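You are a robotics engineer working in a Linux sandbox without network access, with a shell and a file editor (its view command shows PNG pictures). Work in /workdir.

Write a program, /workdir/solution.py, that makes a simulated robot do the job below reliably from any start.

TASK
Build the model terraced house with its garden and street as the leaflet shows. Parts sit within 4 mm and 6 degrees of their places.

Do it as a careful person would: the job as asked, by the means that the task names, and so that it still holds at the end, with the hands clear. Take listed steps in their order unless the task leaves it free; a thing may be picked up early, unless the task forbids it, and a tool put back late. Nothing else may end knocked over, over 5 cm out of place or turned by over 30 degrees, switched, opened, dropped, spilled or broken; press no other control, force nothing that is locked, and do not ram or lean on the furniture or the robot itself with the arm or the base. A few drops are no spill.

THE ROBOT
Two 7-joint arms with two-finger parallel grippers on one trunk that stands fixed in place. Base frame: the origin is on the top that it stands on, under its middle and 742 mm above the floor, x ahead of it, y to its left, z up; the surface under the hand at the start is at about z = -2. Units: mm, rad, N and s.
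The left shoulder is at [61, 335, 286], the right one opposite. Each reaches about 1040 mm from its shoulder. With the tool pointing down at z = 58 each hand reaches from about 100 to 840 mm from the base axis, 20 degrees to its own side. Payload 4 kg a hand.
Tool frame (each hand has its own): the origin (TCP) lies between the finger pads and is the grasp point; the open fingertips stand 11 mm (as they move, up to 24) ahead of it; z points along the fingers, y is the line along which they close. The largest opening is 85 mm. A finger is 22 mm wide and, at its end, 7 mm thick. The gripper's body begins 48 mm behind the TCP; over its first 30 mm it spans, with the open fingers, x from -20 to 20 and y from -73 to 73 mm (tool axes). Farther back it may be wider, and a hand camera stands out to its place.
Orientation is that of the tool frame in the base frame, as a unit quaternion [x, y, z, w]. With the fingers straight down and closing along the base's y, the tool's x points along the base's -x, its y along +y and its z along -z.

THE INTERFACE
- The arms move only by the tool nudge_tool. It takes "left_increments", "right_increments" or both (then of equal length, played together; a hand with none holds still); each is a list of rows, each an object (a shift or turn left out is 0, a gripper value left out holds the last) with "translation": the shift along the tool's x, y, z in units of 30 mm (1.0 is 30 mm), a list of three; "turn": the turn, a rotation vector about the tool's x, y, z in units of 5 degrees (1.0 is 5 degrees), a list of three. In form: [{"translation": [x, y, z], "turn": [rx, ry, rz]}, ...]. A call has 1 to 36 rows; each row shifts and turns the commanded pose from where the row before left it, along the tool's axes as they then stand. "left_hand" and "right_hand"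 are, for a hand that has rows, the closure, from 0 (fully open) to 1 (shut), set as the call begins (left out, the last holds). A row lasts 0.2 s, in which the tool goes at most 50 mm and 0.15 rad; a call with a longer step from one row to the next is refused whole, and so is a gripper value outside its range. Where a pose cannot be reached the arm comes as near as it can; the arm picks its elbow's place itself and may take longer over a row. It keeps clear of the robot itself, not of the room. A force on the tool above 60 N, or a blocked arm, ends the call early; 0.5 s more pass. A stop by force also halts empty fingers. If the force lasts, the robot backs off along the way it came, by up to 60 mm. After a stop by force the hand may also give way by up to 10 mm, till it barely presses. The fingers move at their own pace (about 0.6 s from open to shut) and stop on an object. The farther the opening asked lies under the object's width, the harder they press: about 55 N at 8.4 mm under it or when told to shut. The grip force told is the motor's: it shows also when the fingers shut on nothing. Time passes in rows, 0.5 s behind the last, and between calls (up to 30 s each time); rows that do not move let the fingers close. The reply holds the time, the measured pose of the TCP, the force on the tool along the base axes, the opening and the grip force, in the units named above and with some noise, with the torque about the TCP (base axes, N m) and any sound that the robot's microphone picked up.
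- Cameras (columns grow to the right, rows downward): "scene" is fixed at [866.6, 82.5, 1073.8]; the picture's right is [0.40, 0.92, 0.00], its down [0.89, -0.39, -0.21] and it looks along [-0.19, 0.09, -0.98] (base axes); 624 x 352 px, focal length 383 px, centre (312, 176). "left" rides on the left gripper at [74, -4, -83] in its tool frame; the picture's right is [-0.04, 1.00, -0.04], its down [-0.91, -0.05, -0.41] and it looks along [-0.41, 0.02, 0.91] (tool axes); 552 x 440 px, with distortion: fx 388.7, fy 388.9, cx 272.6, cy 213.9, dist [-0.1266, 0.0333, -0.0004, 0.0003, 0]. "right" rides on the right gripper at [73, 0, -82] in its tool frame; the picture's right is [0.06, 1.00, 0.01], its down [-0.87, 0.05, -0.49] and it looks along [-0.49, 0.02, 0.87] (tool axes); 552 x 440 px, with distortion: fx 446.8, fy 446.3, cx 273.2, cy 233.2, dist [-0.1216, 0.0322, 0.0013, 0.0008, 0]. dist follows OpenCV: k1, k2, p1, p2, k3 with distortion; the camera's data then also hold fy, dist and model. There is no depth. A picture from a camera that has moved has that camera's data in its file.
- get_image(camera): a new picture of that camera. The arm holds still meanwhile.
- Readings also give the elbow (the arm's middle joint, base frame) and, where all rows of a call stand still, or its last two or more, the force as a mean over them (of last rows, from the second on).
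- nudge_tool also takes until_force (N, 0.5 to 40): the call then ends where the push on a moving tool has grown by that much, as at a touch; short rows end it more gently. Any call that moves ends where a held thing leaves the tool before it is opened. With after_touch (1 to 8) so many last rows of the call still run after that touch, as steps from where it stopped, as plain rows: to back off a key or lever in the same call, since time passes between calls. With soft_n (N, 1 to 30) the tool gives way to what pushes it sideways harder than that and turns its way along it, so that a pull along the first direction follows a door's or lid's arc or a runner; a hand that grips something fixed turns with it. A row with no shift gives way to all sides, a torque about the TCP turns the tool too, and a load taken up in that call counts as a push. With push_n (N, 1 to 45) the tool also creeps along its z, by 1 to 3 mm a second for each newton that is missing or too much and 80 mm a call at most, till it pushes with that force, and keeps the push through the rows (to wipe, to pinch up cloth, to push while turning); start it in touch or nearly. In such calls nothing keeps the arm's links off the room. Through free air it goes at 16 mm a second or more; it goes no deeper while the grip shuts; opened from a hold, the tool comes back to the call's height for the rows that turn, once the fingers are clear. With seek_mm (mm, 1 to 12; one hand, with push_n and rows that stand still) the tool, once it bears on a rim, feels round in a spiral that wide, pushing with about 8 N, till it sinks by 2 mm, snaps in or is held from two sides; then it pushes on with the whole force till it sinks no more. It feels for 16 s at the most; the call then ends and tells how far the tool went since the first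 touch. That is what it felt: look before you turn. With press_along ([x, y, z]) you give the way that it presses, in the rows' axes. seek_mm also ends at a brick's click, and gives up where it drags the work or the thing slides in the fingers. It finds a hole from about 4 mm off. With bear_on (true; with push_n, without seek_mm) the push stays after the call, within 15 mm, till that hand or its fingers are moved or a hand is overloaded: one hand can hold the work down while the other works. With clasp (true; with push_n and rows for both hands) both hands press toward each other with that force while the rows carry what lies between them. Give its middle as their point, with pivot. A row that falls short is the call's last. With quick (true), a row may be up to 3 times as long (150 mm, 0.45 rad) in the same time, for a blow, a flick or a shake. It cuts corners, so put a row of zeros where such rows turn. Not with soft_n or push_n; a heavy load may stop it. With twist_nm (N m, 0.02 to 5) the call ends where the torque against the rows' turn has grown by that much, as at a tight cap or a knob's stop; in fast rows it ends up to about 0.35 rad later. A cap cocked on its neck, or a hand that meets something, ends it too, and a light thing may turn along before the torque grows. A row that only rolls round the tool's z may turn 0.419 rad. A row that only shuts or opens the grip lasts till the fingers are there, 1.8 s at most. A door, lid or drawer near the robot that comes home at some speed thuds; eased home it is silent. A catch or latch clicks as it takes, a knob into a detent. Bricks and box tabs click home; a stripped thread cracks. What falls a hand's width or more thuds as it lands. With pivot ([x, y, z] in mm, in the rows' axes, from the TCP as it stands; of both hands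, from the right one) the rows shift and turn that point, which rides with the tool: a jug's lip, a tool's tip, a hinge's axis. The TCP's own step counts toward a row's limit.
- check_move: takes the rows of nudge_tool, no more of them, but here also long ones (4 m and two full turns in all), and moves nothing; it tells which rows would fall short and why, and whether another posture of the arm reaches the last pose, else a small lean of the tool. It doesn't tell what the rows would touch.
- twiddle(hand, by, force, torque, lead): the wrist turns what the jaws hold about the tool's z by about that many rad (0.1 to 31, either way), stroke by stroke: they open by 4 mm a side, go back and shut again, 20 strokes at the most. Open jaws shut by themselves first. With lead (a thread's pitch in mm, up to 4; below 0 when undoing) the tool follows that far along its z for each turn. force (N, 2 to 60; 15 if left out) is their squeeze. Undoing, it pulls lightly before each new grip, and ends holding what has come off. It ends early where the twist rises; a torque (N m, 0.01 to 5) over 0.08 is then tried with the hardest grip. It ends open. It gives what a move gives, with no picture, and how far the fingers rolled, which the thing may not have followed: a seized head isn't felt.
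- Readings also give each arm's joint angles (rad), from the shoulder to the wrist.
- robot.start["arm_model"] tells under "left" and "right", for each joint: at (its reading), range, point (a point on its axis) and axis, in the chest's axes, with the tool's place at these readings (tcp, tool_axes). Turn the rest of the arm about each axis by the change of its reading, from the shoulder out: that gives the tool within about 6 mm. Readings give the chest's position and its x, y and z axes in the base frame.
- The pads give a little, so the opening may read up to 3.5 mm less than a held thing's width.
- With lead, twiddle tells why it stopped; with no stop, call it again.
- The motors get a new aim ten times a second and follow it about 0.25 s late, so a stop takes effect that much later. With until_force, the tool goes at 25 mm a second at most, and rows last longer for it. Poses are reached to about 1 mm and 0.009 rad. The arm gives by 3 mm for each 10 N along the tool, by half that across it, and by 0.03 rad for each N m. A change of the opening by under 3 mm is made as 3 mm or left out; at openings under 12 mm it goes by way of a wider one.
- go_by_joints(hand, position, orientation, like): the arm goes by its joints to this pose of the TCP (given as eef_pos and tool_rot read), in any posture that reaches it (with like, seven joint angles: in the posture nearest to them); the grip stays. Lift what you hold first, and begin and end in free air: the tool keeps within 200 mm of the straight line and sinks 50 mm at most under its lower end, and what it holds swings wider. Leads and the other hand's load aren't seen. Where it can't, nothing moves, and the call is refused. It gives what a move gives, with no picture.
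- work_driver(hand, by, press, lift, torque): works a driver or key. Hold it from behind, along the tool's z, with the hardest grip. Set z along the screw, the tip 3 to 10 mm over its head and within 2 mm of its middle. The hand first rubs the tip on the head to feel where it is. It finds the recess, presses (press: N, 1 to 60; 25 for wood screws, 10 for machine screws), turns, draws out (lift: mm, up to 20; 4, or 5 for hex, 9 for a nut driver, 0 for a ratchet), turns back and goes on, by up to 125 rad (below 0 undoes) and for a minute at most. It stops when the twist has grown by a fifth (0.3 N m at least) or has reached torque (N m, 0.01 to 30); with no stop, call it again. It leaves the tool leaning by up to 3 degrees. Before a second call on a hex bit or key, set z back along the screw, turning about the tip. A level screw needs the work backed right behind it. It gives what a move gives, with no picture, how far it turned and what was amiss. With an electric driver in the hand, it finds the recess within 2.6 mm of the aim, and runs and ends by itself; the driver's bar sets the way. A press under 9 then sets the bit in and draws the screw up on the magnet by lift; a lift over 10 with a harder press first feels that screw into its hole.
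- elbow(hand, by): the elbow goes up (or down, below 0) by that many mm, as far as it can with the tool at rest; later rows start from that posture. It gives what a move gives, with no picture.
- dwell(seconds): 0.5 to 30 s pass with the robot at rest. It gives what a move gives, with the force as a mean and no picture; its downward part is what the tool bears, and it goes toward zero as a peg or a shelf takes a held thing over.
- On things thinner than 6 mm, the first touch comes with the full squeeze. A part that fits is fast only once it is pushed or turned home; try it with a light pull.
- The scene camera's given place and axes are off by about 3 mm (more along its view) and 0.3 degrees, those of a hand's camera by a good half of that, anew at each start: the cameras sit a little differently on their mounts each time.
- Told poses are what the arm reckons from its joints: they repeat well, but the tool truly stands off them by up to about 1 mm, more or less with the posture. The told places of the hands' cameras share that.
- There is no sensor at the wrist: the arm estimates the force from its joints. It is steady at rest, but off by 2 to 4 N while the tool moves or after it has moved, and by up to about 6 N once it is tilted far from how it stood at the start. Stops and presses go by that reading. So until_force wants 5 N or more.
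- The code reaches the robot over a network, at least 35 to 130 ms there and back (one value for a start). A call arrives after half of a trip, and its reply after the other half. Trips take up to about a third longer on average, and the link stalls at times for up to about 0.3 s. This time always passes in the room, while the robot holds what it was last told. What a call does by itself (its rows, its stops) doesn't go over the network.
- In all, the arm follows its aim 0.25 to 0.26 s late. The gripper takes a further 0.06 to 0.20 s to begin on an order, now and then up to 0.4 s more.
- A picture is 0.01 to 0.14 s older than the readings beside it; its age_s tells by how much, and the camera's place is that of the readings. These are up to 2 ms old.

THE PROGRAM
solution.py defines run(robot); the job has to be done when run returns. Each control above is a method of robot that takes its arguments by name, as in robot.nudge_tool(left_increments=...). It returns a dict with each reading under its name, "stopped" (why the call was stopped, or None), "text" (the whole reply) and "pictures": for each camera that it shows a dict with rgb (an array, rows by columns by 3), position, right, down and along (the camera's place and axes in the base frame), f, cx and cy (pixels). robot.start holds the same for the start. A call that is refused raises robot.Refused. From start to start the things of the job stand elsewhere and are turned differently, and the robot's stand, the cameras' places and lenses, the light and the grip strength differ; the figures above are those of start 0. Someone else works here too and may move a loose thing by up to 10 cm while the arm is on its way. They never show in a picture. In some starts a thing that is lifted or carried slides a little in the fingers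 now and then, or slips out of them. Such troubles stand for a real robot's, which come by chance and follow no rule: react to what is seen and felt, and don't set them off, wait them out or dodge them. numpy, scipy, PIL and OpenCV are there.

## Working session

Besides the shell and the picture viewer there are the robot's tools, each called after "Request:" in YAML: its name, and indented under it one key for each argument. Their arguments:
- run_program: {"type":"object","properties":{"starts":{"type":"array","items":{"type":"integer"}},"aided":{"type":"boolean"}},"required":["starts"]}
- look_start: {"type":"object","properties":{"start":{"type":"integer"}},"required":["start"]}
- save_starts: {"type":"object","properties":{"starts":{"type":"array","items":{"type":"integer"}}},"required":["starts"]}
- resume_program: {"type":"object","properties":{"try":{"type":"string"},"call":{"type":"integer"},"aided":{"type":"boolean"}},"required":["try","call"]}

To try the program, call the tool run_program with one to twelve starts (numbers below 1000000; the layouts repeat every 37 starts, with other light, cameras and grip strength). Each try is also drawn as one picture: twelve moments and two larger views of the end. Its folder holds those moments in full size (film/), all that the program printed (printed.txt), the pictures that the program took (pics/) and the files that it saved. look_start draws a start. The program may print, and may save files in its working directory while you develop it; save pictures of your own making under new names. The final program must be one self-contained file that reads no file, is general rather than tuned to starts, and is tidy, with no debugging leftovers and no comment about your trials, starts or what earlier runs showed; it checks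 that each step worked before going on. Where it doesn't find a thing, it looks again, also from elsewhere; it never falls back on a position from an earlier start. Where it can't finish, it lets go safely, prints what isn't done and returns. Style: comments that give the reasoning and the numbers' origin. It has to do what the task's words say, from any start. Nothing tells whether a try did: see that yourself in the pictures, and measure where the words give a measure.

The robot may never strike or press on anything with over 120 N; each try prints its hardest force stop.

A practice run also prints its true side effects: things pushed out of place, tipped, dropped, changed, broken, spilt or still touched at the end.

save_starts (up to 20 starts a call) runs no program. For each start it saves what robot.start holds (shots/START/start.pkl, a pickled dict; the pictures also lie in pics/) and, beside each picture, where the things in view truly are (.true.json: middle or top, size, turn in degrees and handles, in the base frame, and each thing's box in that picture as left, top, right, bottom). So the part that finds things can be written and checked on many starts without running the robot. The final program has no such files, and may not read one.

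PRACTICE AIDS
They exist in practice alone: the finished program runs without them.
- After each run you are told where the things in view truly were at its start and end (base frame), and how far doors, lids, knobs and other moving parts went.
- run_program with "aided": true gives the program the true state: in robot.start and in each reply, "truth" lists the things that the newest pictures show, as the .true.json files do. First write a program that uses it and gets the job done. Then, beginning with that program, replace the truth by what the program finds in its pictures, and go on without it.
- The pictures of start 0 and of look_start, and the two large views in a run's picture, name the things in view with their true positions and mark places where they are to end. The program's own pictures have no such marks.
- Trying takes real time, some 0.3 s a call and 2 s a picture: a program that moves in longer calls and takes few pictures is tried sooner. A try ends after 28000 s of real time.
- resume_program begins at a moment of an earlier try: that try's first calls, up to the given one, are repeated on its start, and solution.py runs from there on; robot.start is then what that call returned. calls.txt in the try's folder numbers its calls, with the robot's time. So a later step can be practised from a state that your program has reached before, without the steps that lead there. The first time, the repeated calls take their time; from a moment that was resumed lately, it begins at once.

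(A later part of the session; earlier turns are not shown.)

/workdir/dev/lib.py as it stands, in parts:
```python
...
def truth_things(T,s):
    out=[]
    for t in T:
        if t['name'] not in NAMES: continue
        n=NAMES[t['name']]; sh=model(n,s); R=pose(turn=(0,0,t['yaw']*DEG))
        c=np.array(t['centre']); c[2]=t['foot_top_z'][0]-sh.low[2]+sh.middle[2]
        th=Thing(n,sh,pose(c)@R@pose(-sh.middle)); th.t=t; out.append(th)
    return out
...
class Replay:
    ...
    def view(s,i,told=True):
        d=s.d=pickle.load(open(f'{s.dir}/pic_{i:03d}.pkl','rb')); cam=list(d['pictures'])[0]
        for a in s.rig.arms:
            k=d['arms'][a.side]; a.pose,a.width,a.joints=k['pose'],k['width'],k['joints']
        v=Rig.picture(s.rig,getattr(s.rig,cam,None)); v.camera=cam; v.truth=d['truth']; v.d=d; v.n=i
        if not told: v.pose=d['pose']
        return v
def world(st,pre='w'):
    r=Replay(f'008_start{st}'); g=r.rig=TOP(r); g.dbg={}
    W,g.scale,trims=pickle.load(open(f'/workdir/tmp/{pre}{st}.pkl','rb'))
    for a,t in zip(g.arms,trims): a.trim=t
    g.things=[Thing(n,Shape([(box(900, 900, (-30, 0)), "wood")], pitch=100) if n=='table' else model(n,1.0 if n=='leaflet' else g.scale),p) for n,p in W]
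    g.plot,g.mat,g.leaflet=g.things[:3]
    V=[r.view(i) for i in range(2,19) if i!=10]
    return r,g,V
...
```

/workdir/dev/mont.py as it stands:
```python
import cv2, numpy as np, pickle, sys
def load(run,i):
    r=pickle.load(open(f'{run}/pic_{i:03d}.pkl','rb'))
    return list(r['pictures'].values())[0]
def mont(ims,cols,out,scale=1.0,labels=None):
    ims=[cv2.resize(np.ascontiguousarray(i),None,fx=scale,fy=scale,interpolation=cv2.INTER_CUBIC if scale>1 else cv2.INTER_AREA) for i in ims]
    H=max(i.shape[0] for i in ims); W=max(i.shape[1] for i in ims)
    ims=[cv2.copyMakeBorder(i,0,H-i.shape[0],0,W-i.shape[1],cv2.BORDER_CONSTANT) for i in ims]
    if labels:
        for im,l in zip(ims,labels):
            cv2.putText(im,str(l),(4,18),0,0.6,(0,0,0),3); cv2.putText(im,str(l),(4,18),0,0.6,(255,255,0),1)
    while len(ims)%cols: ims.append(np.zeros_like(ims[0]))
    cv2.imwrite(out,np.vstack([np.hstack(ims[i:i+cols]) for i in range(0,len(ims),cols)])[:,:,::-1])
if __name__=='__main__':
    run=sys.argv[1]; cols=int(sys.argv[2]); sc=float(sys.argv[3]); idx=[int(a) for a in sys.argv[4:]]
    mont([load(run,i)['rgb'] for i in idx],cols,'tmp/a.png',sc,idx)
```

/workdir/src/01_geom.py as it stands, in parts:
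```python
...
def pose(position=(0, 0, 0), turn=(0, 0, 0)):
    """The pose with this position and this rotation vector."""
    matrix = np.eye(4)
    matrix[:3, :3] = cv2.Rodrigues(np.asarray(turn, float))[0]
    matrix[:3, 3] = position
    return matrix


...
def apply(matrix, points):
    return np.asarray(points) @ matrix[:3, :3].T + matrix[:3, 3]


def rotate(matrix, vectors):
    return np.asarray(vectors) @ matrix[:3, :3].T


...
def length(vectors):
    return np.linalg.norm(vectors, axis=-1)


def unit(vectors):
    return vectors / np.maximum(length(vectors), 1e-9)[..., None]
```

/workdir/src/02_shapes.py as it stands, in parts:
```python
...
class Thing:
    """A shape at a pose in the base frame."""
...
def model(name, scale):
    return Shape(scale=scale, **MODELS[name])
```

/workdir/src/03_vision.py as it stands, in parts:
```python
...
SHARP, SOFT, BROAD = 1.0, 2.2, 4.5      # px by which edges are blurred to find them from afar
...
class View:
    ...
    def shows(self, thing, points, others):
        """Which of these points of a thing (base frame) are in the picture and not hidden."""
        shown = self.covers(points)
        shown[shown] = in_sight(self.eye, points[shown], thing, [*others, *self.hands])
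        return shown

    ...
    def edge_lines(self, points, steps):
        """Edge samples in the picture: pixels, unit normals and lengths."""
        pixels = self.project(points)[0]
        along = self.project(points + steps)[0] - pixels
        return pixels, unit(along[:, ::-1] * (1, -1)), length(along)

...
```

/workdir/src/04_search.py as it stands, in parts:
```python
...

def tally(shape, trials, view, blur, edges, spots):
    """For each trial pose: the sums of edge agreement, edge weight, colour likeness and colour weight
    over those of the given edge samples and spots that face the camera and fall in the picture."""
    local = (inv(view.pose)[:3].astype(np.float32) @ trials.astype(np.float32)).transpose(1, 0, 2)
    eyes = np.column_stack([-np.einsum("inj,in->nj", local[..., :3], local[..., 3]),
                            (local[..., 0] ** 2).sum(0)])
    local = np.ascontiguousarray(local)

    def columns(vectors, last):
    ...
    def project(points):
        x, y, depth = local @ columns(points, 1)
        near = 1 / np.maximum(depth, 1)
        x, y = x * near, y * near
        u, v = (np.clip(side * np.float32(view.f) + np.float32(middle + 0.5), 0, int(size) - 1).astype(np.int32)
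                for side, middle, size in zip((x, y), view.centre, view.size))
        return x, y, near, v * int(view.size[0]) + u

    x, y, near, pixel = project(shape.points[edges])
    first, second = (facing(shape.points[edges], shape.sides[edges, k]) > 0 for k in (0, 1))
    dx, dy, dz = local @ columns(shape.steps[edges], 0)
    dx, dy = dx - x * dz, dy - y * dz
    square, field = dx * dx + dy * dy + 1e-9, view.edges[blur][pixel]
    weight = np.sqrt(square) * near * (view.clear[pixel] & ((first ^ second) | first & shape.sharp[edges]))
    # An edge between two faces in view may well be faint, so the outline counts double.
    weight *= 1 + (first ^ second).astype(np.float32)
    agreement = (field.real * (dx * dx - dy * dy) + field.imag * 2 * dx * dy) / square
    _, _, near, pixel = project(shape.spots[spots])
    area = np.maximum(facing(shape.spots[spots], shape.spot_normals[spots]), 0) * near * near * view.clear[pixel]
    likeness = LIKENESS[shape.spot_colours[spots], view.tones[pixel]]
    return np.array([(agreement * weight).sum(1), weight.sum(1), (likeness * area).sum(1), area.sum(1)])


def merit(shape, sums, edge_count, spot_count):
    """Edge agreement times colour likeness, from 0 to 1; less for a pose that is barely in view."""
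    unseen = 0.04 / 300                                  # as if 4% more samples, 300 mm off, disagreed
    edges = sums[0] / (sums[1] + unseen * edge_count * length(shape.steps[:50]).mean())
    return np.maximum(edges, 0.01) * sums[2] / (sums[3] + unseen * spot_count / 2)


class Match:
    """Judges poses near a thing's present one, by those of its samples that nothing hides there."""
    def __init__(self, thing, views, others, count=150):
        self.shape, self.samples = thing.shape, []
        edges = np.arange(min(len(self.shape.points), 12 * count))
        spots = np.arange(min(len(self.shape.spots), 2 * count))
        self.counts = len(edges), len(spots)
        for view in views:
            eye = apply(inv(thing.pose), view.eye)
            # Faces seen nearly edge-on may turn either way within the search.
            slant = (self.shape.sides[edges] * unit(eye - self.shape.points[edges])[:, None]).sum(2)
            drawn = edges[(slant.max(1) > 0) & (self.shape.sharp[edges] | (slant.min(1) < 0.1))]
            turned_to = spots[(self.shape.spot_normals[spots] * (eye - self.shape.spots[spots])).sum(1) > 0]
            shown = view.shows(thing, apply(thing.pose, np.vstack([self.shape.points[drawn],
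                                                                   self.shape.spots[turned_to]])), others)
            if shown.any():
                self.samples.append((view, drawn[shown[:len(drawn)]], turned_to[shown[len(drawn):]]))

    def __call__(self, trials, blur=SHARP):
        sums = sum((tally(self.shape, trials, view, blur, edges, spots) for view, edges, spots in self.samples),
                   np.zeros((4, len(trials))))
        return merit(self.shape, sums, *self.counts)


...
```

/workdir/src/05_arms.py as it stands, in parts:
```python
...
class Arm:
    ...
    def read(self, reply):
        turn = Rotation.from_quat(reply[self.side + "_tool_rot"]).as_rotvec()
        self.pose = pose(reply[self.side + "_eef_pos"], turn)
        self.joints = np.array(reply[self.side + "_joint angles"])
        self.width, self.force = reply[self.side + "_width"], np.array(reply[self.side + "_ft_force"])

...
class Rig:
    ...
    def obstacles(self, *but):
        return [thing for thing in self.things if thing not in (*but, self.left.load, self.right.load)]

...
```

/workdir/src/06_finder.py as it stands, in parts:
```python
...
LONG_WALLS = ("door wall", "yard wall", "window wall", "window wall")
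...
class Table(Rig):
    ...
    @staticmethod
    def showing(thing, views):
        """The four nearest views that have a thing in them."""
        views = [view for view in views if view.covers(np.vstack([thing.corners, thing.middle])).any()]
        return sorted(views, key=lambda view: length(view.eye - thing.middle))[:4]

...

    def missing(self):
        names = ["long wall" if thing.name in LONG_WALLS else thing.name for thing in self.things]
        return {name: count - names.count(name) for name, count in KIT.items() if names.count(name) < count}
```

View /workdir/tmp/a.png

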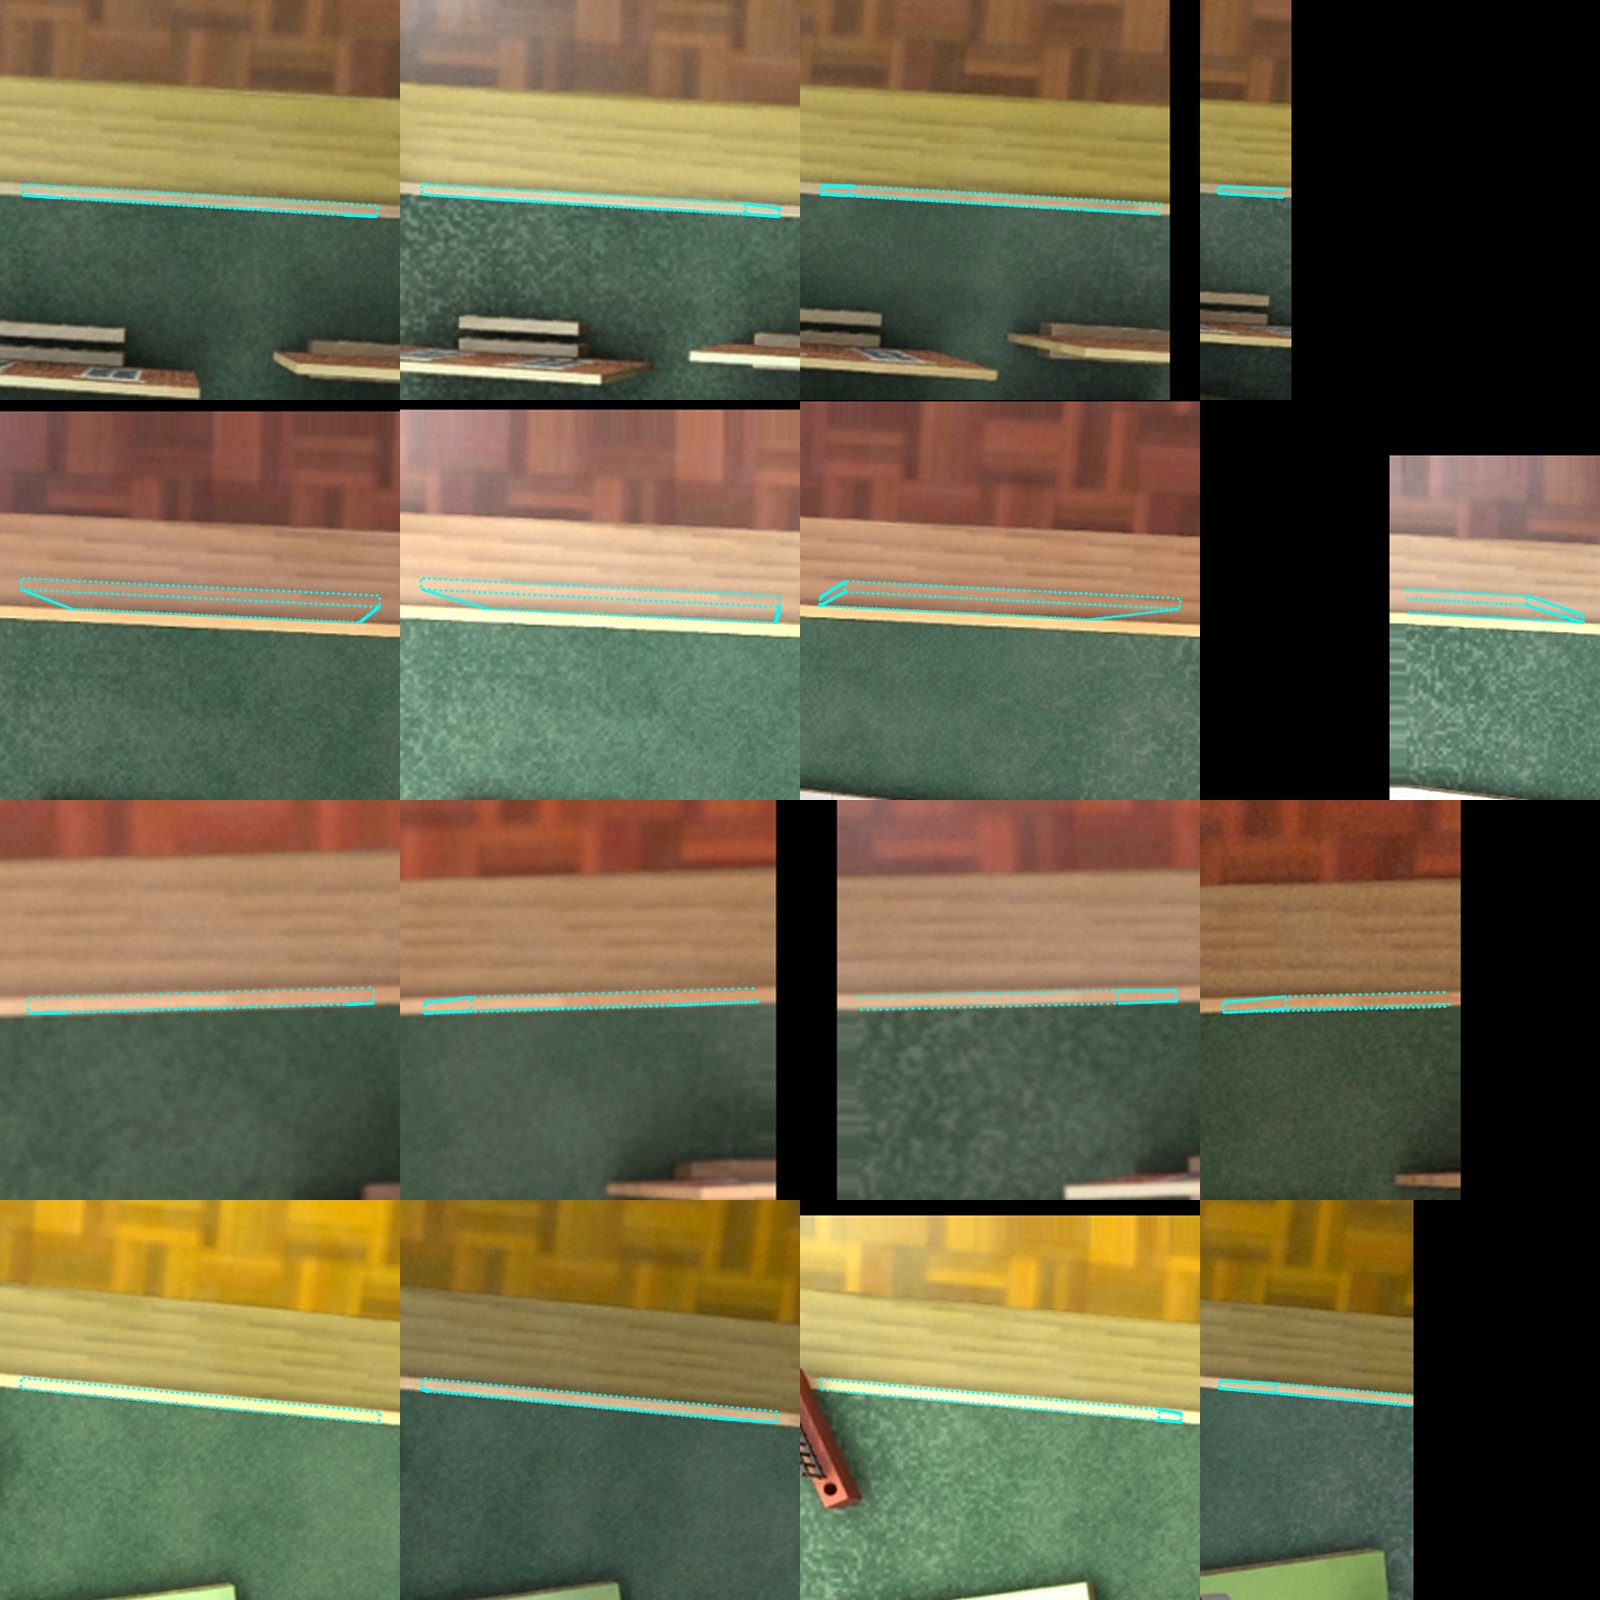

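```bash
cd /workdir && export OMP_NUM_THREADS=1 && python3 - <<'E'
p='src/04_search.py'; s=open(p).read()
s=s.replace("def tally(shape, trials, view, blur, edges, spots):","def tally(shape, trials, view, blur, edges, spots, stress=np.float32(1)):")
s=s.replace("    weight *= 1 + (first ^ second).astype(np.float32)\n","    weight *= stress + stress * (first ^ second)\n")
s=s.replace('''                self.samples.append((view, drawn[shown[:len(drawn)]], turned_to[shown[len(drawn):]]))
''','''                drawn, turned_to = drawn[shown[:len(drawn)]], turned_to[shown[len(drawn):]]
                self.samples.append((view, drawn, turned_to, self.stress(thing, view, drawn)))

    @staticmethod
    def stress(thing, view, edges):
        """Any long line matches most of a slender outline, so its few crosswise edges count more."""
        _, normals, lengths = view.edge_lines(apply(thing.pose, thing.shape.points[edges]),
                                              rotate(thing.pose, thing.shape.steps[edges]))
        amounts, ways = np.linalg.eigh(normals.T @ (normals * lengths[:, None]))
        stress = 1 + (normals @ ways[:, 0]) ** 2 * np.clip(0.6 * amounts[1] / (amounts[0] + 1e-6) - 1, 0, 8)
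        return (stress * lengths.sum() / (stress @ lengths + 1e-6)).astype(np.float32)
''')
s=s.replace("tally(self.shape, trials, view, blur, edges, spots) for view, edges, spots in self.samples","tally(self.shape, trials, view, blur, *samples) for view, *samples in self.samples")
open(p,'w').write(s)
p='src/06_finder.py'; s=open(p).read()
s=s.replace('''    def missing(self):''','''    def tell_walls_apart(self, views):
        """Gives the four long walls their names, and the door wall its front, by their prints."""
        walls = [thing for thing in self.things if thing.name == "long wall"]

        def likeness(thing, others):
            sums = Match(thing, self.showing(thing, views, 8), others, 400).sums(thing.pose[None], SOFT)
            return sums[2, 0] / (sums[3, 0] + 1e-9)

        readings = [{name: max((likeness(Thing(name, model(name, self.scale), wall.pose @ pose(turn=turn * Z)),
                                         self.obstacles(wall)), turn) for turn in (0, np.pi)) for name in LONG_WALLS}
                    for wall in walls]
        self.dbg["walls"] = readings
        names = max(itertools.permutations(LONG_WALLS),
                    key=lambda names: sum(reading[name][0] for reading, name in zip(readings, names)))
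        for wall, reading, name in zip(walls, readings, names):
            wall.name, wall.shape = name, model(name, self.scale)
            wall.pose = wall.pose @ pose(turn=reading[name][1] * Z)

    def missing(self):''')
s=s.replace('''    def showing(thing, views):
        """The four nearest views that have a thing in them."""''','''    def showing(thing, views, count=5):
        """The nearest views that have a thing in them."""''').replace("thing.middle))[:4]","thing.middle))[:count]")
open(p,'w').write(s)
p='src/04_search.py'; s=open(p).read()
s=s.replace('''    def __call__(self, trials, blur=SHARP):
        sums = sum((tally(self.shape, trials, view, blur, *samples) for view, *samples in self.samples),
                   np.zeros((4, len(trials))))
        return merit(self.shape, sums, *self.counts)''','''    def sums(self, trials, blur):
        return sum((tally(self.shape, trials, view, blur, *samples) for view, *samples in self.samples),
                   np.zeros((4, len(trials))))

    def __call__(self, trials, blur=SHARP):
        return merit(self.shape, self.sums(trials, blur), *self.counts)''')
open(p,'w').write(s)
E
cd dev; (python3 f2.py a 37 38 39 40 41 42 > ../tmp/o1 2>&1 & python3 f2.py b 43 44 45 46 47 48 > ../tmp/o2 2>&1; wait); cat ../tmp/o1 ../tmp/o2
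cat > k6.py <<'E'
from lib import *
ims=[]
for st in range(37,49):
    r,g,V=world(st); TT=truth_things([t for v in V for t in v.truth if 'wall' in t['name']],g.scale)
    W=[t for t in g.things if t.name=='long wall']; g.tell_walls_apart(V); out=[]
    for t,d in sorted(zip(W,g.dbg['walls']),key=lambda x:x[0].name):
        u=min(TT,key=lambda u:length(u.middle-t.middle))
        out.append(f"{u.name[:4]}{'' if u.name==t.name and (u.name!='door wall' or u.pose[:3,0]@t.pose[:3,0]>0) else '!!!'} {np.array([d[n][0] for n in LONG_WALLS[:3]])}")
        for side in (-1,1):
            gx,gz=np.meshgrid(np.arange(-66,66)*-side,np.arange(65)[::-1]); P=apply(t.pose,np.stack([gx,gx*0+2*side,gz],-1).reshape(-1,3)*g.scale)
            v=max(V,key=lambda v:v.shows(t,P[::37],g.things).mean()*unit(v.eye-t.middle)@t.pose[:3,1]*side)
            ims.append(cv2.remap(v.rgb,v.project(P)[0].reshape(65,132,2).astype(np.float32),None,cv2.INTER_LINEAR))
    print(st,*out)
mont(ims,8,'../tmp/a.png',1.5)
E
python3 k6.py
```

```text
008_start37 time 5.3 24.1 scale 0.9925 0.991
  OFF roof [443. 411.  49.] [1.05 1.7  2.52] 0.2 0.7 0 0.59
   roof:.59/.00 long wa:.49/.51 plain w:.50/.17 bay win:.71/.23 bay roo:.72/.22 railing:.57/.00 pillar :.46/.03 stack:.80/.00 path:.67/.01 tree:.53/.09 lamp:.29/.04 pot:.62/.13
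008_start38 time 5.0 24.9 scale 0.9362 0.937
  OFF roof [393. 324.  39.] [-1.31  0.08  3.15] -0.1 5.6 6 0.58
   roof:.58/.00 long wa:.68/.51 plain w:.65/.38 bay win:.74/.25 bay roo:.70/.00 railing:.53/.12 pillar :.47/.01 stack:.74/.18 path:.68/.00 tree:.48/.07 lamp:.32/.06 pot:.64/.20
008_start39 time 5.1 32.1 scale 0.946 0.946
   roof:.54/.04 long wa:.66/.48 plain w:.57/.37 bay win:.79/.16 bay roo:.61/.25 railing:.54/.21 pillar :.47/.01 stack:.67/.19 path:.51/.19 tree:.54/.03 lamp:.28/.04 pot:.61/.20
008_start40 time 4.7 28.1 scale 0.9632 0.963
   roof:.50/.01 long wa:.61/.49 plain w:.54/.27 bay win:.72/.36 bay roo:.62/.00 railing:.61/.19 pillar :.33/.01 stack:.78/.29 path:.66/.28 tree:.57/.02 lamp:.25/.05 pot:.57/.22
008_start41 time 4.9 31.3 scale 0.9404 0.941
   roof:.65/.00 long wa:.64/.63 plain w:.51/.20 bay win:.75/.25 bay roo:.70/.00 railing:.46/.05 pillar :.45/.03 stack:.72/.17 path:.63/.00 tree:.53/.01 lamp:.36/.06 pot:.57/.14
008_start42 time 4.5 33.9 scale 0.9962 0.996
  OFF railing [734. 142.  21.] [0.43 0.64 0.35] 0.2 4.8 0 0.53
   roof:.58/.06 long wa:.53/.48 plain w:.60/.28 bay win:.84/.28 bay roo:.74/.28 railing:.53/.18 pillar :.43/.11 stack:.77/.24 path:.71/.00 tree:.52/.03 lamp:.33/.07 pot:.65/.17
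008_start43 time 4.7 23.9 scale 0.989 0.989
  OFF roof [404. 273.  45.] [1.94 0.3  3.08] 0.1 1.3 0 0.53
   roof:.53/.06 long wa:.63/.36 plain w:.59/.34 bay win:.81/.18 bay roo:.66/.29 railing:.60/.00 pillar :.33/.02 stack:.72/.00 path:.66/.24 tree:.44/.06 lamp:.30/.03 pot:.60/.12
008_start44 time 5.1 36.3 scale 0.9279 0.926
   roof:.60/.04 long wa:.57/.39 plain w:.53/.27 bay win:.80/.30 bay roo:.73/.00 railing:.45/.17 pillar :.34/.06 stack:.70/.30 path:.44/.35 tree:.42/.02 lamp:.27/.09 pot:.55/.20
008_start45 time 5.4 33.3 scale 0.9434 0.943
  OFF path [503. 492.  10.] [ 0.59 -0.37 -0.03] 0.3 5.4 0 0.65
   roof:.62/.06 long wa:.65/.49 plain w:.61/.41 bay win:.72/.00 bay roo:.71/.00 railing:.53/.23 pillar :.48/.03 stack:.75/.23 path:.65/.16 tree:.50/.06 lamp:.26/.04 pot:.61/.20
008_start46 time 4.7 31.2 scale 0.9774 0.976
  OFF window wall [517. -76.  37.] [87.13 -0.81 -0.89] -2.4 0.0 0 0.62
   roof:.58/.00 long wa:.42/.35 plain w:.55/.27 bay win:.77/.00 bay roo:.75/.00 railing:.54/.15 pillar :.38/.04 stack:.77/.22 path:.65/.18 tree:.59/.01 lamp:.30/.05 pot:.64/.17
008_start47 time 5.1 25.8 scale 0.9631 0.963
  OFF plain wall [ 659. -265.   39.] [-82.78  -4.88  -2.1 ] 12.5 0.0 0 0.72
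  OFF plain wall [ 479. -268.   39.] [55.42 -1.35 -1.71] 5.5 0.0 0 0.69
   roof:.51/.03 long wa:.62/.50 plain w:.55/.54 bay win:.70/.30 bay roo:.62/.00 railing:.53/.23 pillar :.44/.07 stack:.62/.21 path:.58/.05 tree:.46/.06 lamp:.29/.04 pot:.69/.15
008_start48 time 4.4 21.8 scale 0.979 0.978
   roof:.61/.00 long wa:.67/.40 plain w:.44/.00 bay win:.77/.33 bay roo:.68/.30 railing:.56/.02 pillar :.39/.00 stack:.72/.03 path:.71/.00 tree:.45/.12 lamp:.28/.02 pot:.58/.09
37 door [0.93 0.72 0.56] wind [0.94 0.93 0.91] wind [0.77 0.75 0.75] yard [0.77 0.95 0.47]
38 door [0.99 0.84 0.65] wind [0.8  0.82 0.92] wind [0.83 0.87 0.95] yard [0.73 0.98 0.55]
39 door [0.95 0.56 0.46] wind [0.61 0.58 0.87] wind [0.94 0.94 0.93] yard [0.76 0.94 0.47]
40 door [0.97 0.66 0.58] wind [0.67 0.64 0.92] wind [0.96 0.94 0.91] yard [0.92 0.91 0.7 ]
41 door [0.89 0.6  0.48] wind [0.76 0.78 0.88] wind [0.78 0.76 0.82] yard [0.82 0.91 0.47]
42 door [0.94 0.88 0.72] wind [0.51 0.46 0.95] wind [0.8  0.83 0.91] yard [0.77 0.98 0.62]
43 door [0.97 0.71 0.62] wind [0.87 0.88 0.92] wind [0.73 0.73 0.94] yard [0.76 0.97 0.54]
44 door [0.93 0.82 0.64] wind [0.65 0.63 0.95] wind [0.75 0.8  0.94] yard [0.93 0.98 0.76]
45 door [0.88 0.86 0.74] wind [0.55 0.51 0.94] wind [0.58 0.56 0.94] yard [0.75 0.98 0.6 ]
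46 plai!!! [1.   0.87 0.67] door!!! [0.93 0.89 0.68] wind [0.71 0.72 0.79] yard [0.77 0.9  0.44]
47 door [0.98 0.94 0.84] wind [0.61 0.6  0.95] wind [0.95 0.95 0.95] yard [0.69 0.98 0.58]
48 door [0.86 0.74 0.51] wind [0.59 0.57 0.89] wind [0.59 0.55 0.83] yard [0.9  0.92 0.67]
```

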